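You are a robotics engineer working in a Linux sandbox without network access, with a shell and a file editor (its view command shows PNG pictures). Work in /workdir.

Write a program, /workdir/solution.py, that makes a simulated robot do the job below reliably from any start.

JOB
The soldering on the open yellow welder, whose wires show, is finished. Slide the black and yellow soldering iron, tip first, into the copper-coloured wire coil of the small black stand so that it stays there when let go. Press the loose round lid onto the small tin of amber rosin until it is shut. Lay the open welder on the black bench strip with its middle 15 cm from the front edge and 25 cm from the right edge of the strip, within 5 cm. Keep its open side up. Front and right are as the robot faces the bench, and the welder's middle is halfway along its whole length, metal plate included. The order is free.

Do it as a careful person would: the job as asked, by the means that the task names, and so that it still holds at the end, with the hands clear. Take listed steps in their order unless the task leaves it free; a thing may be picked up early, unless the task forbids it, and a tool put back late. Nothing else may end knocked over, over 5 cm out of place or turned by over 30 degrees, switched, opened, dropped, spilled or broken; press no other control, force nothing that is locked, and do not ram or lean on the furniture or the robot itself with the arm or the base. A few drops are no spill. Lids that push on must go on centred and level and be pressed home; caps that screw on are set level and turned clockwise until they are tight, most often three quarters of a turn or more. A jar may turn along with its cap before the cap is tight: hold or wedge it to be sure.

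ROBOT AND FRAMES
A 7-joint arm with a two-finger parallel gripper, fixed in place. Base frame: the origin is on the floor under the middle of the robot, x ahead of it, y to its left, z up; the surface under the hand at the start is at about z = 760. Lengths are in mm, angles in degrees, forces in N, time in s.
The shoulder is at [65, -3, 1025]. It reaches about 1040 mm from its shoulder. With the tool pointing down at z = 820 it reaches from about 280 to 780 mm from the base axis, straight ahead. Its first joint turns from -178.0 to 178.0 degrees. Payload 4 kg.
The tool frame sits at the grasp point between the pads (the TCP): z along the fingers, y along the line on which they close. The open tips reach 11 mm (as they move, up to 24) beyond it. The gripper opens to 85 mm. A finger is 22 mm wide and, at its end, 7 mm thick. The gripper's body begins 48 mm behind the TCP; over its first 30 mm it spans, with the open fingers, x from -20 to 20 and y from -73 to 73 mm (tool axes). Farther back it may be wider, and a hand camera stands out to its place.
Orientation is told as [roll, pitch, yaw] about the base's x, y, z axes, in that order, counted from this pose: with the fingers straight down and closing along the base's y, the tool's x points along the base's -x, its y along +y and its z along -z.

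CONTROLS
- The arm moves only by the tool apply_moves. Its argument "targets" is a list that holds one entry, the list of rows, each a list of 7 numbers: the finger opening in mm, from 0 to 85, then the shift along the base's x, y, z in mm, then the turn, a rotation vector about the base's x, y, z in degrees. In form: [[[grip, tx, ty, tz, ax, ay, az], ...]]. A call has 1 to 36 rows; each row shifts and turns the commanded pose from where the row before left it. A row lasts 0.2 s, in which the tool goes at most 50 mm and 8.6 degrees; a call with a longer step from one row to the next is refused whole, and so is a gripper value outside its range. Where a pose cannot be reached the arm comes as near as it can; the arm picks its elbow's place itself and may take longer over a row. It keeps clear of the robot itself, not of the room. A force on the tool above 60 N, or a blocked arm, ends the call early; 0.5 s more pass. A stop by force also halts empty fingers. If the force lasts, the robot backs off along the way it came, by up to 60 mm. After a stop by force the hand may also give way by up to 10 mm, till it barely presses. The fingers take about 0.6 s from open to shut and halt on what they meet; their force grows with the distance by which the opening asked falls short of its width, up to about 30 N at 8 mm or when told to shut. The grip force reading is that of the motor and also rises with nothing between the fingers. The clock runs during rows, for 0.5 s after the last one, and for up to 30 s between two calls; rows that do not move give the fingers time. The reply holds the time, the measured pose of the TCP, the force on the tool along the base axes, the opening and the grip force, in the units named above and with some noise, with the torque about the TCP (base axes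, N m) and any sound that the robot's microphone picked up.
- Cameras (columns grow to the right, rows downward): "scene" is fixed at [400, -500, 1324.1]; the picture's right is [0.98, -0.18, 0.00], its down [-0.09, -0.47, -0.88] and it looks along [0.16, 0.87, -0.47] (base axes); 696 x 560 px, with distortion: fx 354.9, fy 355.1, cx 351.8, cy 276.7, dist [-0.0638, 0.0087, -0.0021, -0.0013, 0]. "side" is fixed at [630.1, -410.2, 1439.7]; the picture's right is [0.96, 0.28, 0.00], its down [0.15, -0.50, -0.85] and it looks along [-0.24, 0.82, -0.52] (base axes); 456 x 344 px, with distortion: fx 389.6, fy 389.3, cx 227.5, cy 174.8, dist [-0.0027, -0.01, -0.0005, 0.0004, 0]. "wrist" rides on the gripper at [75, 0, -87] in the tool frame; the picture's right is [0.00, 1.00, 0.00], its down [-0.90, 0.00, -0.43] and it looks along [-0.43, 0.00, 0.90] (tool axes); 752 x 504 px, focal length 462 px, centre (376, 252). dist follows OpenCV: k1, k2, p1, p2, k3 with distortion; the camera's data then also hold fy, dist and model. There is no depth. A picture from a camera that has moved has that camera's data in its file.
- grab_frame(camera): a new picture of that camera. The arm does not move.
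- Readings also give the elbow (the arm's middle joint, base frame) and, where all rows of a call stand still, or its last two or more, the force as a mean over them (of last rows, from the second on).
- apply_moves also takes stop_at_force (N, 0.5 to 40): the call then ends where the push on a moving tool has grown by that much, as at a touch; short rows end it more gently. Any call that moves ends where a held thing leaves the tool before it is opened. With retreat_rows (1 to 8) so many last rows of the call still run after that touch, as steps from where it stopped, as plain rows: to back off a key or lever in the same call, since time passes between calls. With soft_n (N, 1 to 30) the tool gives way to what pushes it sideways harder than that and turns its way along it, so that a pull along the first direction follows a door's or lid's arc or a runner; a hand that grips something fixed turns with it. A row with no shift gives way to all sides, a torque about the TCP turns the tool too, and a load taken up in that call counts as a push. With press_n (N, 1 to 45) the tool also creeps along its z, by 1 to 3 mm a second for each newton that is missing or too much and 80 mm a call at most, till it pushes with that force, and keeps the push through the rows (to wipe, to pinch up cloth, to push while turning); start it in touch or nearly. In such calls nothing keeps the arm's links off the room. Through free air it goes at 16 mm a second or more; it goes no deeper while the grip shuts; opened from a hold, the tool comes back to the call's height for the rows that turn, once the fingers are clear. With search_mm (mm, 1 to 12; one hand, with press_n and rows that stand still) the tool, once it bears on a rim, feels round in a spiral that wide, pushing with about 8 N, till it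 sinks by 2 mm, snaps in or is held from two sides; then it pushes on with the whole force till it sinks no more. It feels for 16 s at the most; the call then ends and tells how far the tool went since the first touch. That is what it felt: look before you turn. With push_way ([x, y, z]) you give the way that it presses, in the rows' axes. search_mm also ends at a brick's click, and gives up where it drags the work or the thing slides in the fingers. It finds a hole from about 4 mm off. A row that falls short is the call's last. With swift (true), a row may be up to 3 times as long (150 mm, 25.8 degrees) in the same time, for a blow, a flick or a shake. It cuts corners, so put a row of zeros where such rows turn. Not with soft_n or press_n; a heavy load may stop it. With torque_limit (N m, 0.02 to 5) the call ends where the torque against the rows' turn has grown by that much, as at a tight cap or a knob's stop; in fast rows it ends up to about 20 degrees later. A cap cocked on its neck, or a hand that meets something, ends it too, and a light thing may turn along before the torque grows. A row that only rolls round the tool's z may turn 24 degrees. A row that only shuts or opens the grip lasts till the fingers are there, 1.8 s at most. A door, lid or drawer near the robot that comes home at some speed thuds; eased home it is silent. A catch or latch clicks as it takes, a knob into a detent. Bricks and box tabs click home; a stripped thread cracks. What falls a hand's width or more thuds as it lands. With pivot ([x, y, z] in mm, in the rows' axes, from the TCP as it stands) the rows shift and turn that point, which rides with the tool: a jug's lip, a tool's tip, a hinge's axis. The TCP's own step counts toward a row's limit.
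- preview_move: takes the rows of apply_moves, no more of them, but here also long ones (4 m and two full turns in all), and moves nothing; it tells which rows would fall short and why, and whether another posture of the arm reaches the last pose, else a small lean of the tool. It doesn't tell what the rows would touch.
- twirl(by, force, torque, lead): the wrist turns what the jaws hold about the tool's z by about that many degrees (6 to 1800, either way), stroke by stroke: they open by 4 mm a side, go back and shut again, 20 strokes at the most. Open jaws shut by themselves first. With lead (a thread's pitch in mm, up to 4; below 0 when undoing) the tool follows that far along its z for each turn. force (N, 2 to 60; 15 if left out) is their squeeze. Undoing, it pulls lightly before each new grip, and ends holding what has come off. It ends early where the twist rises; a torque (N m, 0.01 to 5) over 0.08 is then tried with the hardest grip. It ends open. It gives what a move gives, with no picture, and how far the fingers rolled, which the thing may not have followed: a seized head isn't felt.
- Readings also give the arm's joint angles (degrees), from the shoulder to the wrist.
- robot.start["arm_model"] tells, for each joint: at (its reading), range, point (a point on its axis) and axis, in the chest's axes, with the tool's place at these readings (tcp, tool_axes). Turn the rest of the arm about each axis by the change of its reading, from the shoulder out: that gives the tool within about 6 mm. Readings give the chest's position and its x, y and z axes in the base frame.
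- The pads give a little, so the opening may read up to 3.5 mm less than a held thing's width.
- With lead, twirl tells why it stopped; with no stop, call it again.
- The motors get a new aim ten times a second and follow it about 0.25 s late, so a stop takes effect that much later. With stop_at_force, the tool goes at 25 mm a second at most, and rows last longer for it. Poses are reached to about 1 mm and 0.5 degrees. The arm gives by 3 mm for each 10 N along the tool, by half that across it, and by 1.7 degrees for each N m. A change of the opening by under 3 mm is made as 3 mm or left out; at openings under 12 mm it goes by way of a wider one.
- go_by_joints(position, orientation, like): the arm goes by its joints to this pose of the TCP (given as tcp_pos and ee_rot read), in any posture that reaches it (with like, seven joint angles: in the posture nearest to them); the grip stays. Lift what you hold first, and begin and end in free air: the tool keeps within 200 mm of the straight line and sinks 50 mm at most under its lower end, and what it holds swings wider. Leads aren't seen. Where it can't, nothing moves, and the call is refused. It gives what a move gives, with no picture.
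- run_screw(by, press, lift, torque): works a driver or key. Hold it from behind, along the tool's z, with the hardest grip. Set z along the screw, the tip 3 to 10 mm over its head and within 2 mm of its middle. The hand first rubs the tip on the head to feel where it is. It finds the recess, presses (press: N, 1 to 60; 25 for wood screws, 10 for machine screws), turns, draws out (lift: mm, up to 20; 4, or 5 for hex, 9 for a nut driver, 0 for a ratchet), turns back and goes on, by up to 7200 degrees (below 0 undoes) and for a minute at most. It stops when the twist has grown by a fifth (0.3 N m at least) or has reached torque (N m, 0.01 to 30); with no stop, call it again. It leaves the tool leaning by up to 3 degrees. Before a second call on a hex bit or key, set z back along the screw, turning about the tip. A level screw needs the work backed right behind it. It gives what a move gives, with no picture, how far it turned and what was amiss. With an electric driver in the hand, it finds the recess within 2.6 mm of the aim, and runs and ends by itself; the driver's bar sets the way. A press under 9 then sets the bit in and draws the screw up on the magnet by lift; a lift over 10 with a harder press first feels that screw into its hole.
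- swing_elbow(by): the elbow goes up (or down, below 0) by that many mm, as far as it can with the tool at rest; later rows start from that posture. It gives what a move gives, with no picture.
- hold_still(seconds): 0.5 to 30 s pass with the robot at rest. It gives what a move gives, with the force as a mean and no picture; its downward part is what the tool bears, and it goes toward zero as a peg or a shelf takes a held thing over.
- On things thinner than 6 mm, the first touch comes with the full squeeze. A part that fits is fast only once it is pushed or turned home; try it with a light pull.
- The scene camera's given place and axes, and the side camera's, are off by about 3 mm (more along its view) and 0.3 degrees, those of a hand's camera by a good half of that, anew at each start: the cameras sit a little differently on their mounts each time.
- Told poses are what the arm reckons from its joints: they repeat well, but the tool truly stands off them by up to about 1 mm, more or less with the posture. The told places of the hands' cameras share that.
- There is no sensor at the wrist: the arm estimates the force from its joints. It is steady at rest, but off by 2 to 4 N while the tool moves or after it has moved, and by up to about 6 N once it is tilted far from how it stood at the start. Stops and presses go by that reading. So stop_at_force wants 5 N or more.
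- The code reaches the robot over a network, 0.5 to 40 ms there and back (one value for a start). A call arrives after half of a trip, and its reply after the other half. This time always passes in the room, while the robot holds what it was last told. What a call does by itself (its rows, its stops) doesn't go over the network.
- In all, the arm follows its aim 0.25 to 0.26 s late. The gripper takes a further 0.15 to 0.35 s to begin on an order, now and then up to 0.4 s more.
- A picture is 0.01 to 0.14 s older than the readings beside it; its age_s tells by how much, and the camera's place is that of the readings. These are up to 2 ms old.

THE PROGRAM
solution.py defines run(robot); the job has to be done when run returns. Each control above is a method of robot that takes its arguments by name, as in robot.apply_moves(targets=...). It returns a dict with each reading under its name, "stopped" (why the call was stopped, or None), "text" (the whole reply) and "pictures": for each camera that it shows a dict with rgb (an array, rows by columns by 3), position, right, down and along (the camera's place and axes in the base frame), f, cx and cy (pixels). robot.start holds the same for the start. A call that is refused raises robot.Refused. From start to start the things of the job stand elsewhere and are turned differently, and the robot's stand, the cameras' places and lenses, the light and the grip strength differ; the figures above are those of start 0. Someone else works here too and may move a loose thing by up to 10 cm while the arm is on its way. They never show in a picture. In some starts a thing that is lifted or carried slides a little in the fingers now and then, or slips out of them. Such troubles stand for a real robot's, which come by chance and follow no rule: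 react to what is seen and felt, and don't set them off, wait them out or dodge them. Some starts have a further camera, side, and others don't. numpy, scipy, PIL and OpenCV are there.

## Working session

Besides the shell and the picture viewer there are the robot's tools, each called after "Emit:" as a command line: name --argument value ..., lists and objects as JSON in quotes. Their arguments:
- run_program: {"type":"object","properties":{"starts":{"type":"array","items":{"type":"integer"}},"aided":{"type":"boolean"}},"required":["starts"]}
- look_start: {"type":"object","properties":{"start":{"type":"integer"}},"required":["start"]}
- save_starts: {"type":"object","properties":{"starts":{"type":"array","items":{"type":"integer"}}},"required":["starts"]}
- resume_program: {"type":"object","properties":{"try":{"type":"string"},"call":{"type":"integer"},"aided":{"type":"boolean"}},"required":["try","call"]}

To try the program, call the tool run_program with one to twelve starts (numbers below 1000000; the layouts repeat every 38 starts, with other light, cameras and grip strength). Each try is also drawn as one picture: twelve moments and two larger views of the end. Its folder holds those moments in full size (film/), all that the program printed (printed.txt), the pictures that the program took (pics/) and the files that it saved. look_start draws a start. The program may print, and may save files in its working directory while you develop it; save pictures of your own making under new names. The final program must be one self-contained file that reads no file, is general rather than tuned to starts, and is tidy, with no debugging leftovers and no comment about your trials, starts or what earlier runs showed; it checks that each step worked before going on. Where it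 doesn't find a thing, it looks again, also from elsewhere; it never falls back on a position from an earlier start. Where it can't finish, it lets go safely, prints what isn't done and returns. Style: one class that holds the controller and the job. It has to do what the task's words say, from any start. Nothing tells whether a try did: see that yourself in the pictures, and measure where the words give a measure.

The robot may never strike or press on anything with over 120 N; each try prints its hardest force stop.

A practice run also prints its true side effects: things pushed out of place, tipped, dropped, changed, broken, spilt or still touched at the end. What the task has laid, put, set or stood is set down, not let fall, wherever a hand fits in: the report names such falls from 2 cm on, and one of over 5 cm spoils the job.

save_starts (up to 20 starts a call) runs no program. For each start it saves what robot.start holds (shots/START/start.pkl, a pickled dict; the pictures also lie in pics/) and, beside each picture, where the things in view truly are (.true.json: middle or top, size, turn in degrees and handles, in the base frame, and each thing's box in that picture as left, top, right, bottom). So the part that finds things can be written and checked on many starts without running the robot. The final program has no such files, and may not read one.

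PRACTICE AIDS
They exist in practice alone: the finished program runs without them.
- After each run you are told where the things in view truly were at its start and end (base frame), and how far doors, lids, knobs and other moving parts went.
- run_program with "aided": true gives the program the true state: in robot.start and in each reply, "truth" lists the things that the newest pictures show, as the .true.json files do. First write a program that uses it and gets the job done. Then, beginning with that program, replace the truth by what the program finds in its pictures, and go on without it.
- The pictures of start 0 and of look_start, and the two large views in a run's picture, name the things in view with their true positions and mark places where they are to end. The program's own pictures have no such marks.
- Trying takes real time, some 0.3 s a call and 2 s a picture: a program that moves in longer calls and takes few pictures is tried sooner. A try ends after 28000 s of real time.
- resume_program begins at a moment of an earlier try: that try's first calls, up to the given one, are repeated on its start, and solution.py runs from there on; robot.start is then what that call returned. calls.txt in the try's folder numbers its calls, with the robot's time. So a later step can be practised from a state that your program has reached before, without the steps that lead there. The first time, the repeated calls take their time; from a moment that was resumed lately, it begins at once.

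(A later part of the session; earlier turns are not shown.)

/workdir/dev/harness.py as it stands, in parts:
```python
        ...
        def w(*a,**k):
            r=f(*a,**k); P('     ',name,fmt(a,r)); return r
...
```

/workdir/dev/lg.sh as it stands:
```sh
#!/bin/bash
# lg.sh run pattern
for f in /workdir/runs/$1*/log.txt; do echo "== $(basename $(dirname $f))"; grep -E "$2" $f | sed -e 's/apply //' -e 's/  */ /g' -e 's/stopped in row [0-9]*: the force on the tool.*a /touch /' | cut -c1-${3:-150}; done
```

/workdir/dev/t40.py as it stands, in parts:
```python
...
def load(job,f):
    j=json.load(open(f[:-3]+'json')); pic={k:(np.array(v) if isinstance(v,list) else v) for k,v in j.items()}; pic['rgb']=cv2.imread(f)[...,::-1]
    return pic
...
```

```bash
cd /workdir/dev; python t62.py 070; ./lg.sh 070 'blocked|refused|leant|lower_elbow' 150; grep -c "heard:snap" ../runs/070*/log.txt
```

```text
2 9 10 2 10 5 
survey/look_from/go_by_joints              10 min [20. 21. 24. 34. 35.] <15: 0 070_start41 [-15.  -8.  -7. 115.] -1
find_bench/survey/look_from                10 min [20. 21. 24. 34. 35.] <15: 0 070_start41 [-15.  -8.  -7. 115.] -1
look_at/look_from/go_by_joints             10 min [27. 41. 41. 45. 47.] <15: 0 070_start136 [ 50.   2. -52. 129.] 2
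locate/look_at/look_from                   10 min [27. 41. 41. 45. 47.] <15: 0 070_start136 [ 50.   2. -52. 129.] 2
stow_iron/rise/move                        10 min [30. 38. 38. 50. 68.] <15: 0 070_start139 [ -8.  -5. -25. 115.] -3
aim_iron/carry/move                        10 min [32. 45. 46. 66. 66.] <15: 0 070_start139 [-28.  -1. -41. 128.] 0
enter_coil/carry/move                      10 min [ 34.  47.  49. 107. 111.] <15: 0 070_start139 [-17.  -2. -45. 135.] -2
find_bench/swing_aside/go_by_joints        1 min [42.] <15: 0 070_start93 [70. 21.  1. 82.] 1
== 070_start110
138 221.8 x3.5 swing aim_iron/carry/lower_elbow [280.6 313.6 959.7] F [ 1.9 -0.6 -1.1] w 19.9 q [-18 38 -91 119 41 47 0]
140 226.1 x3.6 swing aim_iron/carry/lower_elbow [206.8 357.7 961.7] F [ 2.3 -0.1 -0.5] w 19.9 q [ 14 36 -93 120 62 67 -91]
== 070_start117
== 070_start119
117 186.9 x3.4 swing aim_iron/carry/lower_elbow [314.1 375.2 959.8] F [ 0.9 0.7 -2.7] w 20.3 q [ -3 38 -75 106 33 49 18]
119 191.4 x3.6 swing aim_iron/carry/lower_elbow [245.5 392.1 962.6] F [ 1.1 0.6 -2.4] w 20.3 q [ 15 39 -86 113 63 65 -82]
== 070_start136
82 120.4 x3.3 swing aim_iron/carry/lower_elbow [308.8 308.2 961.4] F [ 0.1 -0.6 -2.4] w 20.3 q [-20 37 -88 117 40 47 2]
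84 124.7 x4.2 swing aim_iron/carry/lower_elbow [205.6 355.9 962.4] F [ 0.1 -0.2 -1.7] w 20.3 q [ 15 38 -94 120 63 69 -93]
== 070_start139
== 070_start41
== 070_start84
81 120.6 x3.6 swing aim_iron/carry/lower_elbow [414.6 344.4 960.8] F [ 0.3 0. -2. ] w 20.4 q [ -7 38 -66 98 28 50 24]
83 124.9 x4.3 swing aim_iron/carry/lower_elbow [312.8 393.5 963.2] F [-0.7 0.3 -1.6] w 20.4 q [ 10 37 -79 109 60 60 -70]
== 070_start86
101 151.8 x4.4 swing aim_iron/carry/lower_elbow [242.1 462.1 961.7] F [-0.1 -1.5 -4. ] w 20.4 q [ 30 37 -71 103 61 62 -79]
== 070_start88
38 61.0 x2.3 swing view_from/carry/lower_elbow [332.1 284.5 884.2] F [-1.8 0.5 -1.5] w 65.3 q [ 6 37 -60 109 39 57 -5]
85 127.0 x4.3 swing aim_iron/carry/lower_elbow [344.1 272.9 960.2] F [ 0.4 -2.4 -2.5] w 20.4 q [-27 38 -87 115 36 49 14]
87 131.6 x3.6 swing aim_iron/carry/lower_elbow [242. 321.9 962.5] F [-0.5 -1.2 -1.6] w 20.4 q [ 2 39 -100 124 63 67 -86]
== 070_start93
82 120.8 x3.9 swing aim_iron/carry/lower_elbow [379.6 307.4 960.9] F [ 0.3 -0.6 -0.8] w 20.5 q [-18 38 -77 108 33 48 19]
84 125.3 x3.8 swing aim_iron/carry/lower_elbow [276.8 356.9 962.3] F [ 1.8 -0.5 -0.5] w 20.5 q [ 5 38 -91 118 64 63 -80]
../runs/070_start110/log.txt:1
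../runs/070_start117/log.txt:1
../runs/070_start119/log.txt:1
../runs/070_start136/log.txt:1
../runs/070_start139/log.txt:1
../runs/070_start41/log.txt:1
../runs/070_start84/log.txt:1
../runs/070_start86/log.txt:1
../runs/070_start88/log.txt:1
../runs/070_start93/log.txt:1
```

```bash
cd /workdir/dev; grep -v 'self.last_score' main.py > ../solution.py; cp ../solution.py sol_v5.py; python -m pyflakes ../solution.py 2>&1 | head; python -c "import ast;ast.parse(open('/workdir/solution.py').read())"; diff sol_v4.py sol_v5.py; grep -nE "truth|open\(|pickle|last_score" ../solution.py
```

```text
python3.13: No module named pyflakes
82a83
> LOW_ELBOW = 1360.0      # well under the head of the post that stands on the robot's left
416c417
<         self.width, self.joints = reply["gripper_width"], reply["joint angles"]
---
>         self.width, self.joints, self.elbow = reply["gripper_width"], reply["joint angles"], reply["elbow"]
428a430,434
>     def between(self, start, end, share):
>         """The tool pose at this share of the way from one to another."""
>         change = share * self.change(start, end)
>         return start[0] + change[:3], Rotation.from_rotvec(change[3:], degrees=True).as_matrix() @ start[1]
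> 
439,440c445,446
<             if "robot's body" in str(reply["stopped"]) and step > 6:
<                 # Slower rows give the elbow time to swing aside.
---
>             if "near the robot's body" in str(reply["stopped"]) and step > 6:
>                 self.lower_elbow()
445c451
<         miss = self.change((tcp, axes), self.aim)
---
>         miss = np.linalg.norm(self.change((tcp, axes), self.aim))
447c453
<             if np.linalg.norm(miss) > 4:
---
>             if miss > 4:
451c457
<         elif np.linalg.norm(miss) < 2.5:
---
>         elif miss < 2.5:
453c459
<             self.aim = tcp + miss[:3] / 3, Rotation.from_rotvec(miss[3:] / 3, degrees=True).as_matrix() @ axes
---
>             self.aim = self.between((tcp, axes), self.aim, 1 / 3)
490a497,502
>     def lower_elbow(self):
>         """Swing a high elbow down with the tool at rest, if that takes it away from the post."""
>         right = heading(azimuth_of(self.wrist_offset(self.tcp, self.axes)) - 90)
>         if self.elbow[2] > LOW_ELBOW + 30 and (self.elbow - SHOULDER) @ right > 5:
>             self.check_hold(self.note(self.robot.swing_elbow(by=LOW_ELBOW - self.elbow[2])))
> 
519,520c531,532
<         lean = max(outward - 65, 0)
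<         posture = np.r_[outward - 1.5 * lean, 15 + 0.4 * lean, -1.5 * lean, 100, 0, 50, wrap(azimuth - outward)]
---
>         lean = 65 * ramp(outward, 35, 70)
>         posture = np.r_[outward - lean, 15 + lean / 4, -lean, 100, lean / 2, 50, wrap(azimuth - outward - lean / 2)]
701c713,720
<         self.move(*self.tool_for(pose, lift), step)
---
>         """Move the held thing. Towards the left the elbow drifts to the post, so it is kept low."""
>         goal = self.tool_for(pose, lift)
>         wrist = self.wrist_offset(*goal)
>         left, far = azimuth_of(wrist) > 45, apart(wrist, self.wrist_offset(*self.aim)) > 120
>         for share in (0.55, 1) if left and far else (1,):
>             self.move(*self.between(self.aim, goal, share), step)
>             if left:
>                 self.lower_elbow()
```

Emit:
run_program --starts '[140,141,142,143,144,145,146,147,148,149,150,151]'

```text
start 140: the program ran to its end; ended at 198 s after 138 calls; force stops 0; side effects: none; picture: runs/071_start140/film.png
truly, at the start (base frame, mm): soldering iron middle [497.0, 325.0, 773.0], turned 54.0 degrees; iron stand coil top [354.0, 565.0, 795.0], turned -136.0 degrees; rosin tin middle [241.0, 441.0, 770.0], turned 109.0 degrees; open welder middle [681.0, 365.0, 786.0], turned -34.0 degrees; black bench strip top [223.0, 562.0, 760.0], turned -45.0 degrees; iron stand middle [332.0, 545.0, 804.0], turned -45.0 degrees; short screw middle [519.0, 513.0, 762.0], turned -25.0 degrees; long-nose pliers middle [552.0, 600.0, 766.0], turned 10.0 degrees; pliers handle middle [523.0, 622.0, 766.0], turned to 0.0 degrees (shut 0.0, open 28.0); solder wire middle [696.0, 466.0, 761.0], turned -45.0 degrees
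truly, at the end (base frame, mm): soldering iron middle [300.0, 514.0, 840.0], turned -50.0 degrees; iron stand coil top [353.0, 565.0, 795.0], turned -136.0 degrees; rosin tin middle [242.0, 446.0, 770.0], turned 110.0 degrees; open welder middle [544.0, 256.0, 786.0], turned -34.0 degrees; black bench strip top [223.0, 562.0, 760.0], turned -45.0 degrees; cord tail middle [781.0, 268.0, 766.0]; solder wire middle [696.0, 466.0, 761.0], turned -45.0 degrees; rosin tin lid middle [242.0, 446.0, 779.0], turned -64.0 degrees; strain relief middle [835.0, 263.0, 768.0], turned -6.0 degrees; iron stand middle [332.0, 545.0, 804.0], turned -45.0 degrees; long-nose pliers middle [552.0, 600.0, 766.0], turned 10.0 degrees; long bolt middle [869.0, 294.0, 763.0], turned 64.0 degrees; iron cord middle [611.0, 629.0, 1055.0]; long bolt middle [877.0, 326.0, 763.0], turned -122.0 degrees; long bolt middle [889.0, 255.0, 763.0], turned -85.0 degrees; long bolt middle [837.0, 420.0, 763.0], turned -104.0 degrees
truly, parts that move: pliers handle turns from 0 (shut) to 28 (open) degrees: 0 at the start, 0 to 0 on the way, 0 at the end
Done: the tin is shut, the iron is in its stand and the welder is in its place.

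start 141: the program ran to its end; ended at 185 s after 128 calls; force stops 0; side effects: none; picture: runs/071_start141/film.png
truly, at the start (base frame, mm): soldering iron middle [531.0, -122.0, 773.0], turned 9.0 degrees; iron stand coil top [600.0, 149.0, 795.0], turned 179.0 degrees; rosin tin middle [571.0, 457.0, 770.0], turned 159.0 degrees; open welder middle [690.0, -224.0, 786.0], turned -79.0 degrees; black bench strip top [505.0, 240.0, 760.0], turned -90.0 degrees; iron stand middle [570.0, 150.0, 804.0], turned -90.0 degrees; rosin tin lid middle [450.0, 370.0, 764.0], turned -90.0 degrees; heater plate middle [698.0, 241.0, 771.0], turned -92.0 degrees; short screw middle [680.0, -5.0, 762.0], turned -70.0 degrees; long-nose pliers middle [764.0, 33.0, 766.0], turned -35.0 degrees; pliers handle middle [760.0, 70.0, 766.0], turned to 0.0 degrees (shut 0.0, open 28.0)
truly, at the end (base frame, mm): soldering iron middle [526.0, 151.0, 840.0], turned -94.0 degrees; iron stand coil top [600.0, 151.0, 795.0], turned 180.0 degrees; rosin tin middle [576.0, 462.0, 770.0], turned 160.0 degrees; open welder middle [514.0, -207.0, 786.0], turned -76.0 degrees; black bench strip top [505.0, 240.0, 760.0], turned -90.0 degrees; stripped cord end middle [659.0, -318.0, 763.0], turned 117.0 degrees; cord tail middle [691.0, -363.0, 766.0]; strain relief middle [726.0, -405.0, 768.0], turned -51.0 degrees; iron stand middle [571.0, 151.0, 804.0], turned -89.0 degrees; long-nose pliers middle [764.0, 33.0, 766.0], turned -35.0 degrees; long bolt middle [772.0, -407.0, 763.0], turned 19.0 degrees; iron cord middle [828.0, 9.0, 1058.0]
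truly, parts that move: pliers handle turns from 0 (shut) to 28 (open) degrees: 0 at the start, 0 to 0 on the way, 0 at the end
Done: the tin is shut, the iron is in its stand and the welder is in its place.

start 142: the program ran to its end; ended at 184 s after 126 calls; force stops 0; side effects: none; picture: runs/071_start142/film.png
truly, at the start (base frame, mm): soldering iron middle [426.0, 254.0, 773.0], turned 54.0 degrees; iron stand coil top [283.0, 495.0, 795.0], turned -136.0 degrees; rosin tin middle [108.0, 472.0, 770.0], turned -100.0 degrees; open welder middle [611.0, 294.0, 786.0], turned -34.0 degrees; black bench strip top [152.0, 491.0, 760.0], turned -45.0 degrees; iron stand middle [261.0, 474.0, 804.0], turned -45.0 degrees; short screw middle [449.0, 442.0, 762.0], turned -25.0 degrees; heater plate middle [287.0, 629.0, 771.0], turned -47.0 degrees; long-nose pliers middle [481.0, 529.0, 766.0], turned 10.0 degrees; pliers handle middle [452.0, 551.0, 766.0], turned to 0.0 degrees (shut 0.0, open 28.0); rosin tin lid middle [21.0, 544.0, 764.0], turned -45.0 degrees; heater plate middle [348.0, 665.0, 771.0], turned -45.0 degrees; short screw middle [550.0, 467.0, 762.0], turned -49.0 degrees; housing screw middle [567.0, 457.0, 762.0], turned 42.0 degrees; housing screw middle [578.0, 441.0, 762.0], turned 85.0 degrees; iron cord middle [678.0, 502.0, 1037.0]
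truly, at the end (base frame, mm): soldering iron middle [230.0, 443.0, 840.0], turned -47.0 degrees; iron stand coil top [282.0, 495.0, 795.0], turned -135.0 degrees; rosin tin middle [109.0, 477.0, 770.0], turned -101.0 degrees; open welder middle [469.0, 183.0, 786.0], turned -34.0 degrees; black bench strip top [152.0, 491.0, 760.0], turned -45.0 degrees; stripped cord end middle [655.0, 206.0, 763.0], turned 162.0 degrees; cord tail middle [710.0, 197.0, 766.0]; solder wire middle [625.0, 396.0, 761.0], turned -45.0 degrees; housing screw middle [578.0, 441.0, 762.0], turned 85.0 degrees; housing screw middle [567.0, 457.0, 762.0], turned 42.0 degrees; strain relief middle [765.0, 192.0, 768.0], turned -6.0 degrees; short screw middle [549.0, 467.0, 762.0], turned -49.0 degrees; iron stand middle [261.0, 474.0, 804.0], turned -44.0 degrees; short screw middle [614.0, 447.0, 762.0], turned -31.0 degrees; long-nose pliers middle [481.0, 529.0, 766.0], turned 10.0 degrees; long bolt middle [799.0, 223.0, 763.0], turned 64.0 degrees
truly, parts that move: pliers handle turns from 0 (shut) to 28 (open) degrees: 0 at the start, 0 to 0 on the way, 0 at the end
Done: the tin is shut, the iron is in its stand and the welder is in its place.

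start 143: the program ran to its end; ended at 180 s after 128 calls; force stops 0; side effects: none; picture: runs/071_start143/film.png
truly, at the start (base frame, mm): soldering iron middle [426.0, 325.0, 773.0], turned 54.0 degrees; iron stand coil top [283.0, 565.0, 795.0], turned -136.0 degrees; rosin tin middle [141.0, 554.0, 770.0], turned -150.0 degrees; open welder middle [611.0, 365.0, 786.0], turned -34.0 degrees; black bench strip top [152.0, 562.0, 760.0], turned -45.0 degrees; rosin tin lid middle [21.0, 615.0, 764.0], turned -45.0 degrees; iron stand middle [261.0, 545.0, 804.0], turned -45.0 degrees
truly, at the end (base frame, mm): soldering iron middle [230.0, 514.0, 840.0], turned -49.0 degrees; iron stand coil top [283.0, 566.0, 795.0], turned -136.0 degrees; rosin tin middle [144.0, 559.0, 770.0], turned -150.0 degrees; open welder middle [465.0, 255.0, 786.0], turned -34.0 degrees; black bench strip top [152.0, 562.0, 760.0], turned -45.0 degrees; stripped cord end middle [655.0, 277.0, 763.0], turned 162.0 degrees; cord tail middle [710.0, 268.0, 766.0]; solder wire middle [625.0, 466.0, 761.0], turned -45.0 degrees; strain relief middle [765.0, 263.0, 768.0], turned -6.0 degrees; iron stand middle [262.0, 545.0, 804.0], turned -45.0 degrees; long-nose pliers middle [481.0, 600.0, 766.0], turned 10.0 degrees; long bolt middle [799.0, 294.0, 763.0], turned 64.0 degrees; iron cord middle [542.0, 628.0, 1054.0]; long bolt middle [751.0, 439.0, 763.0], turned -154.0 degrees
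truly, parts that move: pliers handle turns from 0 (shut) to 28 (open) degrees: 0 at the start, 0 to 0 on the way, 0 at the end
Done: the tin is shut, the iron is in its stand and the welder is in its place.

start 144: the program ran to its end; ended at 182 s after 126 calls; force stops 0; side effects: none; picture: runs/071_start144/film.png
truly, at the start (base frame, mm): soldering iron middle [462.0, 290.0, 773.0], turned 54.0 degrees; iron stand coil top [318.0, 530.0, 795.0], turned -136.0 degrees; rosin tin middle [133.0, 475.0, 770.0], turned -4.0 degrees; open welder middle [646.0, 330.0, 786.0], turned -34.0 degrees; black bench strip top [187.0, 527.0, 760.0], turned -45.0 degrees; rosin tin lid middle [56.0, 580.0, 764.0], turned -45.0 degrees; iron stand middle [297.0, 509.0, 804.0], turned -45.0 degrees
truly, at the end (base frame, mm): soldering iron middle [265.0, 479.0, 840.0], turned -51.0 degrees; iron stand coil top [318.0, 530.0, 795.0], turned -136.0 degrees; rosin tin middle [134.0, 480.0, 770.0], turned -4.0 degrees; open welder middle [505.0, 219.0, 786.0], turned -34.0 degrees; black bench strip top [187.0, 527.0, 760.0], turned -45.0 degrees; stripped cord end middle [690.0, 242.0, 763.0], turned 162.0 degrees; cord tail middle [745.0, 233.0, 766.0]; strain relief middle [800.0, 227.0, 768.0], turned -6.0 degrees; iron stand middle [297.0, 509.0, 804.0], turned -45.0 degrees; long-nose pliers middle [516.0, 564.0, 766.0], turned 10.0 degrees; long bolt middle [834.0, 259.0, 763.0], turned 64.0 degrees; iron cord middle [575.0, 593.0, 1055.0]; long bolt middle [786.0, 404.0, 763.0], turned -154.0 degrees; long bolt middle [842.0, 291.0, 763.0], turned -122.0 degrees; long bolt middle [854.0, 219.0, 763.0], turned -85.0 degrees; long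 bolt middle [802.0, 385.0, 763.0], turned -104.0 degrees
truly, parts that move: pliers handle turns from 0 (shut) to 28 (open) degrees: 0 at the start, 0 to 0 on the way, 0 at the end
Done: the tin is shut, the iron is in its stand and the welder is in its place.

start 145: the program ran to its end; ended at 278 s after 180 calls; force stops 0; side effects: none; picture: runs/071_start145/film.png
truly, at the start (base frame, mm): soldering iron middle [497.0, 325.0, 773.0], turned 54.0 degrees; iron stand coil top [354.0, 565.0, 795.0], turned -136.0 degrees; rosin tin middle [189.0, 708.0, 770.0], turned -103.0 degrees; open welder middle [681.0, 365.0, 786.0], turned -34.0 degrees; black bench strip top [223.0, 562.0, 760.0], turned -45.0 degrees; stripped cord end middle [726.0, 277.0, 763.0], turned 162.0 degrees
truly, at the end (base frame, mm): soldering iron middle [300.0, 514.0, 840.0], turned -50.0 degrees; iron stand coil top [354.0, 566.0, 795.0], turned -136.0 degrees; rosin tin middle [191.0, 721.0, 770.0], turned -104.0 degrees; open welder middle [542.0, 256.0, 786.0], turned -34.0 degrees; black bench strip top [223.0, 562.0, 760.0], turned -45.0 degrees; cord tail middle [781.0, 268.0, 766.0]; solder wire middle [696.0, 466.0, 761.0], turned -45.0 degrees; strain relief middle [835.0, 263.0, 768.0], turned -6.0 degrees; iron stand middle [332.0, 545.0, 804.0], turned -45.0 degrees; long-nose pliers middle [552.0, 600.0, 766.0], turned 10.0 degrees; long bolt middle [869.0, 294.0, 763.0], turned 64.0 degrees; long bolt middle [877.0, 326.0, 763.0], turned -122.0 degrees; long bolt middle [890.0, 255.0, 763.0], turned -85.0 degrees; long bolt middle [837.0, 420.0, 763.0], turned -104.0 degrees; iron cord middle [609.0, 635.0, 1055.0]; long bolt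 middle [842.0, 407.0, 763.0], turned 74.0 degrees
truly, parts that move: pliers handle turns from 0 (shut) to 28 (open) degrees: 0 at the start, 0 to 0 on the way, 0 at the end
Setback: the iron slipped out of the fingers.
Setback: the iron slipped out of the fingers.
Setback: the iron slipped out of the fingers.
Done: the tin is shut, the iron is in its stand and the welder is in its place.

start 146: the program ran to its end; ended at 188 s after 127 calls; force stops 0; side effects: none; picture: runs/071_start146/film.png
truly, at the start (base frame, mm): soldering iron middle [497.0, 255.0, 773.0], turned 54.0 degrees; iron stand coil top [354.0, 495.0, 795.0], turned -136.0 degrees; rosin tin middle [61.0, 692.0, 770.0], turned 59.0 degrees; open welder middle [681.0, 294.0, 786.0], turned -34.0 degrees; black bench strip top [223.0, 492.0, 760.0], turned -45.0 degrees; rosin tin lid middle [92.0, 545.0, 764.0], turned -45.0 degrees; iron stand middle [332.0, 474.0, 804.0], turned -45.0 degrees
truly, at the end (base frame, mm): soldering iron middle [300.0, 443.0, 840.0], turned -50.0 degrees; iron stand coil top [354.0, 495.0, 795.0], turned -136.0 degrees; rosin tin middle [61.0, 696.0, 770.0], turned 61.0 degrees; open welder middle [539.0, 184.0, 786.0], turned -34.0 degrees; black bench strip top [223.0, 492.0, 760.0], turned -45.0 degrees; stripped cord end middle [726.0, 206.0, 763.0], turned 162.0 degrees; cord tail middle [781.0, 197.0, 766.0]; solder wire middle [696.0, 396.0, 761.0], turned -45.0 degrees; strain relief middle [835.0, 192.0, 768.0], turned -6.0 degrees; iron stand middle [332.0, 474.0, 804.0], turned -45.0 degrees; long-nose pliers middle [552.0, 529.0, 766.0], turned 10.0 degrees; long bolt middle [869.0, 223.0, 763.0], turned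 64.0 degrees; iron cord middle [612.0, 558.0, 1055.0]; long bolt middle [821.0, 368.0, 763.0], turned -154.0 degrees
truly, parts that move: pliers handle turns from 0 (shut) to 28 (open) degrees: 0 at the start, 0 to 0 on the way, 0 at the end
Done: the tin is shut, the iron is in its stand and the welder is in its place.

start 147: the program ran to its end; ended at 186 s after 125 calls; force stops 0; side effects: none; picture: runs/071_start147/film.png
truly, at the start (base frame, mm): soldering iron middle [462.0, 290.0, 773.0], turned 54.0 degrees; iron stand coil top [318.0, 530.0, 795.0], turned -136.0 degrees; rosin tin middle [-10.0, 631.0, 770.0], turned -129.0 degrees; open welder middle [646.0, 330.0, 786.0], turned -34.0 degrees; black bench strip top [187.0, 527.0, 760.0], turned -45.0 degrees; iron stand middle [297.0, 509.0, 804.0], turned -45.0 degrees; short screw middle [484.0, 477.0, 762.0], turned -25.0 degrees; long-nose pliers middle [516.0, 564.0, 766.0], turned 10.0 degrees; pliers handle middle [488.0, 587.0, 766.0], turned to 0.0 degrees (shut 0.0, open 28.0); short screw middle [585.0, 502.0, 762.0], turned -49.0 degrees; heater plate middle [322.0, 664.0, 771.0], turned -47.0 degrees; housing screw middle [603.0, 492.0, 762.0], turned 42.0 degrees; housing screw middle [614.0, 476.0, 762.0], turned 85.0 degrees; iron cord middle [714.0, 538.0, 1037.0]; solder wire middle [661.0, 431.0, 761.0], turned -45.0 degrees; heater plate middle [384.0, 700.0, 771.0], turned -45.0 degrees
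truly, at the end (base frame, mm): soldering iron middle [265.0, 478.0, 840.0], turned -51.0 degrees; iron stand coil top [318.0, 530.0, 795.0], turned -136.0 degrees; rosin tin middle [-11.0, 637.0, 770.0], turned -127.0 degrees; open welder middle [501.0, 220.0, 786.0], turned -34.0 degrees; black bench strip top [187.0, 527.0, 760.0], turned -45.0 degrees; stripped cord end middle [690.0, 241.0, 763.0], turned 162.0 degrees; cord tail middle [745.0, 232.0, 766.0]; strain relief middle [800.0, 227.0, 768.0], turned -6.0 degrees; iron stand middle [297.0, 509.0, 804.0], turned -45.0 degrees; long-nose pliers middle [516.0, 564.0, 766.0], turned 10.0 degrees; iron cord middle [576.0, 593.0, 1054.0]
truly, parts that move: pliers handle turns from 0 (shut) to 28 (open) degrees: 0 at the start, 0 to 0 on the way, 0 at the end
Done: the tin is shut, the iron is in its stand and the welder is in its place.

start 148: the program ran to its end; ended at 220 s after 143 calls; force stops 0; side effects: none; picture: runs/071_start148/film.png
truly, at the start (base frame, mm): soldering iron middle [426.0, 254.0, 773.0], turned 54.0 degrees; iron stand coil top [283.0, 494.0, 795.0], turned -136.0 degrees; rosin tin middle [186.0, 564.0, 770.0], turned -166.0 degrees; open welder middle [611.0, 294.0, 786.0], turned -34.0 degrees; black bench strip top [152.0, 491.0, 760.0], turned -45.0 degrees; iron stand middle [262.0, 474.0, 804.0], turned -45.0 degrees; short screw middle [449.0, 442.0, 762.0], turned -25.0 degrees; long-nose pliers middle [481.0, 529.0, 766.0], turned 10.0 degrees; pliers handle middle [453.0, 551.0, 766.0], turned to 0.0 degrees (shut 0.0, open 28.0); short screw middle [550.0, 467.0, 762.0], turned -49.0 degrees; iron cord middle [679.0, 502.0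, 1037.0]; housing screw middle [567.0, 457.0, 762.0], turned 42.0 degrees; heater plate middle [287.0, 629.0, 771.0], turned -47.0 degrees; housing screw middle [578.0, 441.0, 762.0], turned 85.0 degrees; solder wire middle [625.0, 395.0, 761.0], turned -45.0 degrees; short screw middle [615.0, 447.0, 762.0], turned -28.0 degrees
truly, at the end (base frame, mm): soldering iron middle [230.0, 443.0, 840.0], turned -49.0 degrees; iron stand coil top [283.0, 495.0, 795.0], turned -136.0 degrees; rosin tin middle [187.0, 570.0, 770.0], turned -164.0 degrees; open welder middle [469.0, 184.0, 786.0], turned -34.0 degrees; black bench strip top [152.0, 491.0, 760.0], turned -45.0 degrees; stripped cord end middle [655.0, 206.0, 763.0], turned 162.0 degrees; cord tail middle [710.0, 197.0, 766.0]; strain relief middle [765.0, 192.0, 768.0], turned -6.0 degrees; iron stand middle [262.0, 474.0, 804.0], turned -45.0 degrees; long-nose pliers middle [481.0, 529.0, 766.0], turned 10.0 degrees; long bolt middle [799.0, 223.0, 763.0], turned 64.0 degrees; iron cord middle [541.0, 558.0, 1054.0]
truly, parts that move: pliers handle turns from 0 (shut) to 28 (open) degrees: 0 at the start, 0 to 0 on the way, 0 at the end; driver socket switch turns from -12 (shut) to 12 (open) degrees: 12 at the start, 12 to 12 on the way, 12 at the end
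Setback: the iron slipped out of the fingers.
Done: the tin is shut, the iron is in its stand and the welder is in its place.

start 149: the program ran to its end; ended at 185 s after 126 calls; force stops 0; side effects: none; picture: runs/071_start149/film.png
truly, at the start (base frame, mm): soldering iron middle [462.0, 290.0, 773.0], turned 54.0 degrees; iron stand coil top [318.0, 530.0, 795.0], turned -136.0 degrees; rosin tin middle [71.0, 704.0, 770.0], turned 89.0 degrees; open welder middle [646.0, 330.0, 786.0], turned -34.0 degrees; black bench strip top [187.0, 527.0, 760.0], turned -45.0 degrees; short screw middle [484.0, 478.0, 762.0], turned -25.0 degrees; iron cord middle [714.0, 538.0, 1037.0]; solder wire middle [660.0, 431.0, 761.0], turned -45.0 degrees; housing screw middle [613.0, 476.0, 762.0], turned 85.0 degrees; stripped cord end middle [690.0, 242.0, 763.0], turned 162.0 degrees; short screw middle [585.0, 503.0, 762.0], turned -49.0 degrees; housing screw middle [602.0, 492.0, 762.0], turned 42.0 degrees; iron stand middle [297.0, 509.0, 804.0], turned -45.0 degrees; long-nose pliers middle [516.0, 564.0, 766.0], turned 10.0 degrees; cord tail middle [745.0, 233.0, 766.0]; pliers handle middle [488.0, 587.0, 766.0], turned to 0.0 degrees (shut 0.0, open 28.0)
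truly, at the end (base frame, mm): soldering iron middle [265.0, 478.0, 840.0], turned -49.0 degrees; iron stand coil top [318.0, 530.0, 795.0], turned -136.0 degrees; rosin tin middle [71.0, 709.0, 770.0], turned 88.0 degrees; open welder middle [506.0, 222.0, 786.0], turned -34.0 degrees; black bench strip top [187.0, 527.0, 760.0], turned -45.0 degrees; cord tail middle [745.0, 233.0, 766.0]; strain relief middle [800.0, 227.0, 768.0], turned -6.0 degrees; iron stand middle [297.0, 509.0, 804.0], turned -45.0 degrees; long-nose pliers middle [516.0, 564.0, 766.0], turned 10.0 degrees; long bolt middle [834.0, 259.0, 763.0], turned 64.0 degrees; iron cord middle [578.0, 592.0, 1058.0]; long bolt middle [802.0, 385.0, 763.0], turned -104.0 degrees
truly, parts that move: pliers handle turns from 0 (shut) to 28 (open) degrees: 0 at the start, 0 to 0 on the way, 0 at the end
Done: the tin is shut, the iron is in its stand and the welder is in its place.

start 150: the program ran to its end; ended at 186 s after 127 calls; force stops 0; side effects: none; picture: runs/071_start150/film.png
truly, at the start (base frame, mm): soldering iron middle [426.0, 254.0, 773.0], turned 54.0 degrees; iron stand coil top [283.0, 495.0, 795.0], turned -136.0 degrees; rosin tin middle [122.0, 432.0, 770.0], turned 85.0 degrees; open welder middle [611.0, 294.0, 786.0], turned -34.0 degrees; black bench strip top [152.0, 491.0, 760.0], turned -45.0 degrees; stripped cord end middle [655.0, 206.0, 763.0], turned 162.0 degrees; cord tail middle [710.0, 197.0, 766.0]; solder wire middle [625.0, 396.0, 761.0], turned -45.0 degrees; housing screw middle [578.0, 441.0, 762.0], turned 85.0 degrees; housing screw middle [567.0, 457.0, 762.0], turned 42.0 degrees; strain relief middle [765.0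, 192.0, 768.0], turned -6.0 degrees; short screw middle [550.0, 467.0, 762.0], turned -49.0 degrees; iron stand middle [261.0, 474.0, 804.0], turned -45.0 degrees
truly, at the end (base frame, mm): soldering iron middle [229.0, 443.0, 840.0], turned -48.0 degrees; iron stand coil top [283.0, 495.0, 795.0], turned -136.0 degrees; rosin tin middle [122.0, 438.0, 770.0], turned 85.0 degrees; open welder middle [470.0, 184.0, 786.0], turned -34.0 degrees; black bench strip top [152.0, 491.0, 760.0], turned -45.0 degrees; cord tail middle [710.0, 197.0, 766.0]; strain relief middle [765.0, 192.0, 768.0], turned -6.0 degrees; iron stand middle [261.0, 474.0, 804.0], turned -45.0 degrees; long-nose pliers middle [481.0, 529.0, 766.0], turned 10.0 degrees; iron cord middle [543.0, 557.0, 1058.0]
truly, parts that move: pliers handle turns from 0 (shut) to 28 (open) degrees: 0 at the start, 0 to 0 on the way, 0 at the end
Done: the tin is shut, the iron is in its stand and the welder is in its place.

start 151: the program ran to its end; ended at 198 s after 138 calls; force stops 0; side effects: none; picture: runs/071_start151/film.png
truly, at the start (base frame, mm): soldering iron middle [461.0, 361.0, 773.0], turned 54.0 degrees; iron stand coil top [318.0, 601.0, 795.0], turned -136.0 degrees; rosin tin middle [211.0, 465.0, 770.0], turned 32.0 degrees; open welder middle [646.0, 401.0, 786.0], turned -34.0 degrees; black bench strip top [187.0, 598.0, 760.0], turned -45.0 degrees; iron stand middle [297.0, 580.0, 804.0], turned -45.0 degrees; rosin tin lid middle [56.0, 651.0, 764.0], turned -45.0 degrees; short screw middle [484.0, 548.0, 762.0], turned -25.0 degrees
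truly, at the end (base frame, mm): soldering iron middle [265.0, 550.0, 840.0], turned -50.0 degrees; iron stand coil top [318.0, 601.0, 795.0], turned -136.0 degrees; rosin tin middle [212.0, 471.0, 770.0], turned 33.0 degrees; open welder middle [500.0, 291.0, 786.0], turned -34.0 degrees; black bench strip top [187.0, 598.0, 760.0], turned -45.0 degrees; stripped cord end middle [690.0, 312.0, 763.0], turned 162.0 degrees; cord tail middle [745.0, 303.0, 766.0]; rosin tin lid middle [212.0, 471.0, 779.0], turned -63.0 degrees; solder wire middle [660.0, 502.0, 761.0], turned -45.0 degrees; strain relief middle [800.0, 298.0, 768.0], turned -6.0 degrees; iron stand middle [297.0, 580.0, 804.0], turned -45.0 degrees; long-nose pliers middle [516.0, 635.0, 766.0], turned 10.0 degrees; long bolt middle [834.0, 330.0, 763.0], turned 64.0 degrees; iron cord middle [576.0, 664.0, 1054.0]; long bolt middle [786.0, 474.0, 763.0], turned -154.0 degrees
truly, parts that move: pliers handle turns from 0 (shut) to 28 (open) degrees: 0 at the start, 0 to 0 on the way, 0 at the end; driver bit turns from 0 (shut) to 360 (open) degrees: -0 at the start, -0 to -0 on the way, -0 at the end
Done: the tin is shut, the iron is in its stand and the welder is in its place.
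```

```bash
cd /workdir/dev; cat x_end.py; for d in ../runs/071*; do echo -n "$(basename $d) $(tail -1 $d/calls.txt); "; done; echo; cat > t66.py <<'E'
import glob,json,cv2,numpy as np,sys
tins={140:(242,446),141:(576,462),142:(109,477),143:(144,559),144:(134,480),145:(191,721),146:(61,696),147:(-11,637),148:(187,570),149:(71,709),150:(122,438),151:(212,471)}
irons={140:(300,514),141:(526,151),142:(230,443),143:(230,514),144:(265,479),145:(300,514),146:(300,443),147:(265,478),148:(230,443),149:(265,478),150:(229,443),151:(265,550)}
def crop(f,P,r):
    p=json.load(open(f)); l=(np.array(P)-p['position'])@np.column_stack([p['right'],p['down'],p['along']])
    u,v=p['cx']+p['f']*l[0]/l[2],p['cy']+p['f']*l[1]/l[2]
    if l[2]<50 or abs(u-376)>120 or abs(v-252)>130: return None
    s=int(2*r*p['f']/l[2]); return cv2.resize(cv2.getRectSubPix(cv2.imread(f[:-4]+'png'),(s,s),(u,v)),(220,220),interpolation=cv2.INTER_CUBIC)
A,B=[],[]
for s in tins:
    F=sorted(glob.glob(f'/workdir/runs/071_start{s}/pics/*_wrist.json'))
    for L,P,r in((A,[*tins[s],780],50),(B,[*irons[s],840],100)):
        im=[c for c in (crop(f,P,r) for f in F) if c is not None][-1]; cv2.putText(im,str(s),(3,16),0,.55,(0,255,0),2); L.append(im)
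cv2.imwrite('/workdir/pics/a.png',np.vstack([np.hstack(x) for x in (A[:6],A[6:],B[:6],B[6:])]))
W={140:(544,256,223,562),141:(514,-207,505,240),142:(469,183,152,491),143:(465,255,152,562),144:(505,219,187,527),145:(542,256,223,562),146:(539,184,223,492),147:(501,220,187,527),148:(469,184,152,491),149:(506,222,187,527),150:(470,184,152,491),151:(500,291,187,598)}
print({s:round(float(np.hypot(*(np.array(w[:2])-w[2:]-((4,-440) if s==141 else (314,-308)))))) for s,w in W.items()})
E
python t66.py
```

```text
def run(robot):
    T={}
    def up(o):
        for t in o.get('truth') or []: T[t['name']]=t
        return o
    class R:
        start=up(robot.hold_still(seconds=2)); Refused=robot.Refused
        def __getattr__(s,k): return lambda **kw: up(getattr(robot,k)(**kw))
    job=BenchJob(R()); job.look(); S=T['black bench strip']; f=S['yaw']+90; job.strip=(f,0,0); job.rise(330)
    job.look_at(np.array(T['rosin tin']['centre'])+[90,0,0],-6,420)
    d=np.subtract(T['open welder']['centre'],S['top']); L=T['rosin tin lid']
    print('lid-tin',np.subtract(L['centre'],T['rosin tin']['centre']),'tilt',L['tilt'],'| welder from front %.0f, from right %.0f'%(d@heading(f)+135,670-d@heading(f-90)),'tilt',T['open welder']['tilt'],'| iron tilt',T['soldering iron']['tilt'])
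071_start140 138 198.3 s grab_frame; 071_start141 128 185.4 s grab_frame; 071_start142 126 184.4 s grab_frame; 071_start143 128 180.4 s grab_frame; 071_start144 126 182.1 s grab_frame; 071_start145 180 278.2 s grab_frame; 071_start146 127 188.5 s grab_frame; 071_start147 125 185.8 s grab_frame; 071_start148 143 219.9 s grab_frame; 071_start149 126 185.2 s grab_frame; 071_start150 127 186.2 s grab_frame; 071_start151 138 198.4 s grab_frame; 
{140: 7, 141: 9, 142: 3, 143: 1, 144: 4, 145: 5, 146: 2, 147: 1, 148: 3, 149: 6, 150: 4, 151: 1}
```

View /workdir/pics/a.png

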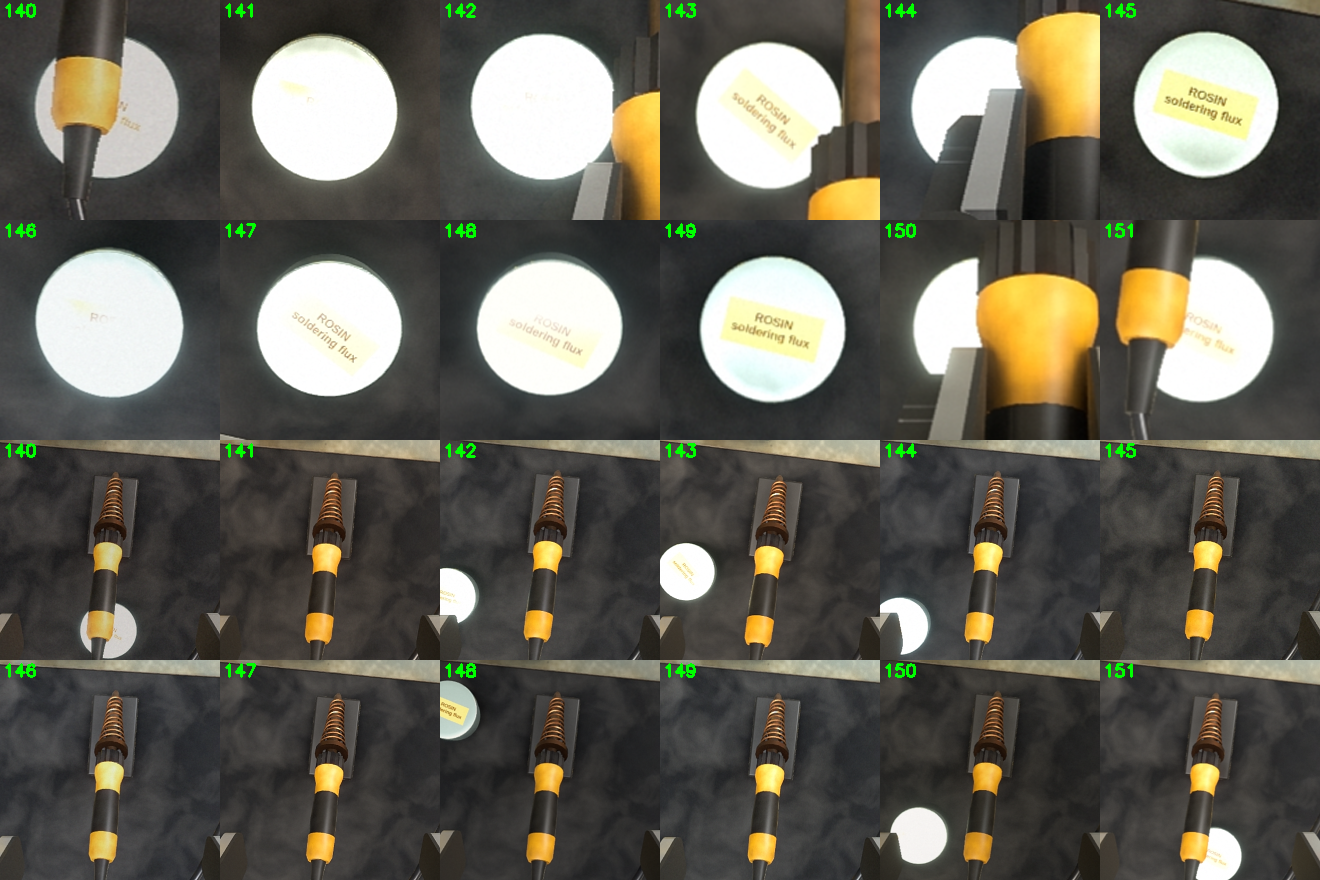

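```bash
cd /workdir/dev; sed -i "s/    job=BenchJob(R()); job.look();/    print('LEAN',[x for x in R.start['text'].split('\\\\n') if 'hardest' in x or 'leant' in x or 'stops so' in x])\n    job=BenchJob(R()); job.look();/" x_end.py; cat main.py x_end.py > ../solution.py; python -c "import ast;ast.parse(open('/workdir/solution.py').read())"; tail -5 x_end.py | cut -c1-150
```

```text
    print('LEAN',[x for x in R.start['text'].split('\n') if 'hardest' in x or 'leant' in x or 'stops so' in x])
    job=BenchJob(R()); job.look(); S=T['black bench strip']; f=S['yaw']+90; job.strip=(f,0,0); job.rise(330)
    job.look_at(np.array(T['rosin tin']['centre'])+[90,0,0],-6,420)
    d=np.subtract(T['open welder']['centre'],S['top']); L=T['rosin tin lid']
    print('lid-tin',np.subtract(L['centre'],T['rosin tin']['centre']),'tilt',L['tilt'],'| welder from front %.0f, from right %.0f'%(d@heading(f)+135,6
```

Emit:
resume_program --try "071_start140" --call 138 --aided true

```text
start 140: the program ran to its end; ended at 207 s after 6 calls; force stops 0; side effects: none; picture: runs/072_start140/film.png
truly, at the start (base frame, mm): soldering iron middle [497.0, 325.0, 773.0], turned 54.0 degrees; iron stand coil top [354.0, 565.0, 795.0], turned -136.0 degrees; rosin tin middle [241.0, 441.0, 770.0], turned 109.0 degrees; open welder middle [681.0, 365.0, 786.0], turned -34.0 degrees; black bench strip top [223.0, 562.0, 760.0], turned -45.0 degrees; iron stand middle [332.0, 545.0, 804.0], turned -45.0 degrees; short screw middle [519.0, 513.0, 762.0], turned -25.0 degrees; long-nose pliers middle [552.0, 600.0, 766.0], turned 10.0 degrees; pliers handle middle [523.0, 622.0, 766.0], turned to 0.0 degrees (shut 0.0, open 28.0); solder wire middle [696.0, 466.0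, 761.0], turned -45.0 degrees
truly, at the end (base frame, mm): soldering iron middle [300.0, 514.0, 840.0], turned -50.0 degrees; iron stand coil top [353.0, 565.0, 795.0], turned -136.0 degrees; rosin tin middle [242.0, 446.0, 770.0], turned 110.0 degrees; open welder middle [544.0, 256.0, 786.0], turned -34.0 degrees; black bench strip top [223.0, 562.0, 760.0], turned -45.0 degrees; rosin tin lid middle [242.0, 446.0, 779.0], turned -64.0 degrees; iron stand middle [332.0, 545.0, 804.0], turned -45.0 degrees; iron cord middle [611.0, 629.0, 1055.0]; long-nose pliers middle [552.0, 600.0, 766.0], turned 10.0 degrees; heater plate middle [358.0, 699.0, 771.0], turned -47.0 degrees; pliers handle middle [523.0, 622.0, 766.0], turned to -0.0 degrees (shut 0.0, open 28.0); heater plate middle [419.0, 736.0, 771.0], turned -45.0 degrees
truly, parts that move: pliers handle turns from 0 (shut) to 28 (open) degrees: 0 at the start, 0 to 0 on the way, -0 at the end
LEAN []
lid-tin [0. 0. 9.] tilt 0 | welder from front 146, from right 227 tilt 7 | iron tilt 60
```

Emit:
resume_program --try "071_start141" --call 128 --aided true

```text
start 141: the program ran to its end; ended at 195 s after 6 calls; force stops 0; side effects: none; picture: runs/073_start141/film.png
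truly, at the start (base frame, mm): soldering iron middle [531.0, -122.0, 773.0], turned 9.0 degrees; iron stand coil top [600.0, 149.0, 795.0], turned 179.0 degrees; rosin tin middle [571.0, 457.0, 770.0], turned 159.0 degrees; open welder middle [690.0, -224.0, 786.0], turned -79.0 degrees; black bench strip top [505.0, 240.0, 760.0], turned -90.0 degrees; iron stand middle [570.0, 150.0, 804.0], turned -90.0 degrees; rosin tin lid middle [450.0, 370.0, 764.0], turned -90.0 degrees; heater plate middle [698.0, 241.0, 771.0], turned -92.0 degrees; short screw middle [680.0, -5.0, 762.0], turned -70.0 degrees; long-nose pliers middle [764.0, 33.0, 766.0], turned -35.0 degrees; pliers handle middle [760.0, 70.0, 766.0], turned to 0.0 degrees (shut 0.0, open 28.0)
truly, at the end (base frame, mm): soldering iron middle [526.0, 151.0, 840.0], turned -94.0 degrees; iron stand coil top [600.0, 151.0, 795.0], turned 180.0 degrees; rosin tin middle [576.0, 462.0, 770.0], turned 160.0 degrees; open welder middle [514.0, -207.0, 786.0], turned -76.0 degrees; black bench strip top [505.0, 240.0, 760.0], turned -90.0 degrees; rosin tin lid middle [576.0, 462.0, 779.0], turned -91.0 degrees; heater plate middle [698.0, 241.0, 771.0], turned -92.0 degrees; short screw middle [685.0, 560.0, 762.0], turned 20.0 degrees; housing cover middle [817.0, 428.0, 773.0], turned -82.0 degrees; housing cover middle [748.0, 594.0, 808.0], turned -86.0 degrees; iron stand middle [571.0, 151.0, 804.0], turned -89.0 degrees; heater plate middle [766.0, 223.0, 771.0], turned -91.0 degrees; heater plate middle [834.0, 264.0, 771.0], turned -88.0 degrees; iron plug middle [940.0, 215.0, 1222.0], turned -90.0 degrees
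truly, parts that move: pliers handle turns from 0 (shut) to 28 (open) degrees: 0 at the start, 0 to 0 on the way, -0 at the end
LEAN []
lid-tin [0. 0. 9.] tilt 0 | welder from front 144, from right 223 tilt 7 | iron tilt 60
```

Emit:
resume_program --try "071_start142" --call 126 --aided true

```text
start 142: the program ran to its end; ended at 194 s after 6 calls; force stops 0; side effects: none; picture: runs/074_start142/film.png
truly, at the start (base frame, mm): soldering iron middle [426.0, 254.0, 773.0], turned 54.0 degrees; iron stand coil top [283.0, 495.0, 795.0], turned -136.0 degrees; rosin tin middle [108.0, 472.0, 770.0], turned -100.0 degrees; open welder middle [611.0, 294.0, 786.0], turned -34.0 degrees; black bench strip top [152.0, 491.0, 760.0], turned -45.0 degrees; iron stand middle [261.0, 474.0, 804.0], turned -45.0 degrees; short screw middle [449.0, 442.0, 762.0], turned -25.0 degrees; heater plate middle [287.0, 629.0, 771.0], turned -47.0 degrees; long-nose pliers middle [481.0, 529.0, 766.0], turned 10.0 degrees; pliers handle middle [452.0, 551.0, 766.0], turned to 0.0 degrees (shut 0.0, open 28.0); rosin tin lid middle [21.0, 544.0, 764.0], turned -45.0 degrees; heater plate middle [348.0, 665.0, 771.0], turned -45.0 degrees; short screw middle [550.0, 467.0, 762.0], turned -49.0 degrees; housing screw middle [567.0, 457.0, 762.0], turned 42.0 degrees; housing screw middle [578.0, 441.0, 762.0], turned 85.0 degrees; iron cord middle [678.0, 502.0, 1037.0]
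truly, at the end (base frame, mm): soldering iron middle [230.0, 443.0, 840.0], turned -47.0 degrees; iron stand coil top [282.0, 495.0, 795.0], turned -135.0 degrees; rosin tin middle [109.0, 477.0, 770.0], turned -101.0 degrees; open welder middle [469.0, 183.0, 786.0], turned -34.0 degrees; black bench strip top [152.0, 491.0, 760.0], turned -45.0 degrees; rosin tin lid middle [109.0, 477.0, 779.0], turned -55.0 degrees; iron stand middle [261.0, 474.0, 804.0], turned -44.0 degrees; heater plate middle [287.0, 629.0, 771.0], turned -47.0 degrees; iron cord middle [543.0, 558.0, 1058.0]; heater plate middle [348.0, 665.0, 771.0], turned -45.0 degrees; short screw middle [449.0, 442.0, 762.0], turned -25.0 degrees; long-nose pliers middle [481.0, 529.0, 766.0], turned 10.0 degrees; pliers handle middle [452.0, 551.0, 766.0], turned to -0.0 degrees (shut 0.0, open 28.0); heater plate middle [367.0, 742.0, 771.0], turned -43.0 degrees
truly, parts that move: pliers handle turns from 0 (shut) to 28 (open) degrees: 0 at the start, 0 to 0 on the way, -0 at the end
LEAN []
lid-tin [0. 0. 9.] tilt 0 | welder from front 141, from right 228 tilt 7 | iron tilt 60
```

Emit:
resume_program --try "071_start143" --call 128 --aided true

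```text
start 143: the program ran to its end; ended at 189 s after 6 calls; force stops 0; side effects: none; picture: runs/075_start143/film.png
truly, at the start (base frame, mm): soldering iron middle [426.0, 325.0, 773.0], turned 54.0 degrees; iron stand coil top [283.0, 565.0, 795.0], turned -136.0 degrees; rosin tin middle [141.0, 554.0, 770.0], turned -150.0 degrees; open welder middle [611.0, 365.0, 786.0], turned -34.0 degrees; black bench strip top [152.0, 562.0, 760.0], turned -45.0 degrees; rosin tin lid middle [21.0, 615.0, 764.0], turned -45.0 degrees; iron stand middle [261.0, 545.0, 804.0], turned -45.0 degrees
truly, at the end (base frame, mm): soldering iron middle [230.0, 514.0, 840.0], turned -49.0 degrees; iron stand coil top [283.0, 566.0, 795.0], turned -136.0 degrees; rosin tin middle [144.0, 559.0, 770.0], turned -150.0 degrees; open welder middle [465.0, 255.0, 786.0], turned -34.0 degrees; black bench strip top [152.0, 562.0, 760.0], turned -45.0 degrees; iron stand middle [262.0, 545.0, 804.0], turned -45.0 degrees; rosin tin lid middle [144.0, 559.0, 779.0], turned -87.0 degrees; iron cord middle [542.0, 628.0, 1054.0]; heater plate middle [287.0, 699.0, 771.0], turned -47.0 degrees; heater plate middle [348.0, 735.0, 771.0], turned -45.0 degrees; short screw middle [449.0, 513.0, 762.0], turned -25.0 degrees; long-nose pliers middle [481.0, 600.0, 766.0], turned 10.0 degrees; pliers handle middle [452.0, 622.0, 766.0], turned to -0.0 degrees (shut 0.0, open 28.0); heater plate middle [367.0, 812.0, 771.0], turned -43.0 degrees
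truly, parts that move: pliers handle turns from 0 (shut) to 28 (open) degrees: 0 at the start, 0 to 0 on the way, -0 at the end
LEAN []
lid-tin [0. 0. 9.] tilt 0 | welder from front 139, from right 232 tilt 7 | iron tilt 60
```

Emit:
resume_program --try "071_start144" --call 126 --aided true

```text
start 144: the program ran to its end; ended at 192 s after 6 calls; force stops 0; side effects: none; picture: runs/076_start144/film.png
truly, at the start (base frame, mm): soldering iron middle [462.0, 290.0, 773.0], turned 54.0 degrees; iron stand coil top [318.0, 530.0, 795.0], turned -136.0 degrees; rosin tin middle [133.0, 475.0, 770.0], turned -4.0 degrees; open welder middle [646.0, 330.0, 786.0], turned -34.0 degrees; black bench strip top [187.0, 527.0, 760.0], turned -45.0 degrees; rosin tin lid middle [56.0, 580.0, 764.0], turned -45.0 degrees; iron stand middle [297.0, 509.0, 804.0], turned -45.0 degrees
truly, at the end (base frame, mm): soldering iron middle [265.0, 479.0, 840.0], turned -51.0 degrees; iron stand coil top [318.0, 530.0, 795.0], turned -136.0 degrees; rosin tin middle [134.0, 480.0, 770.0], turned -4.0 degrees; open welder middle [505.0, 219.0, 786.0], turned -34.0 degrees; black bench strip top [187.0, 527.0, 760.0], turned -45.0 degrees; rosin tin lid middle [134.0, 480.0, 779.0], turned -49.0 degrees; iron stand middle [297.0, 509.0, 804.0], turned -45.0 degrees; heater plate middle [322.0, 664.0, 771.0], turned -47.0 degrees; iron cord middle [575.0, 593.0, 1055.0]; heater plate middle [384.0, 700.0, 771.0], turned -45.0 degrees; long-nose pliers middle [516.0, 564.0, 766.0], turned 10.0 degrees; pliers handle middle [488.0, 587.0, 766.0], turned to -0.0 degrees (shut 0.0, open 28.0)
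truly, parts that move: pliers handle turns from 0 (shut) to 28 (open) degrees: 0 at the start, 0 to 0 on the way, -0 at the end
LEAN []
lid-tin [0. 0. 9.] tilt 0 | welder from front 142, from right 227 tilt 7 | iron tilt 60
```

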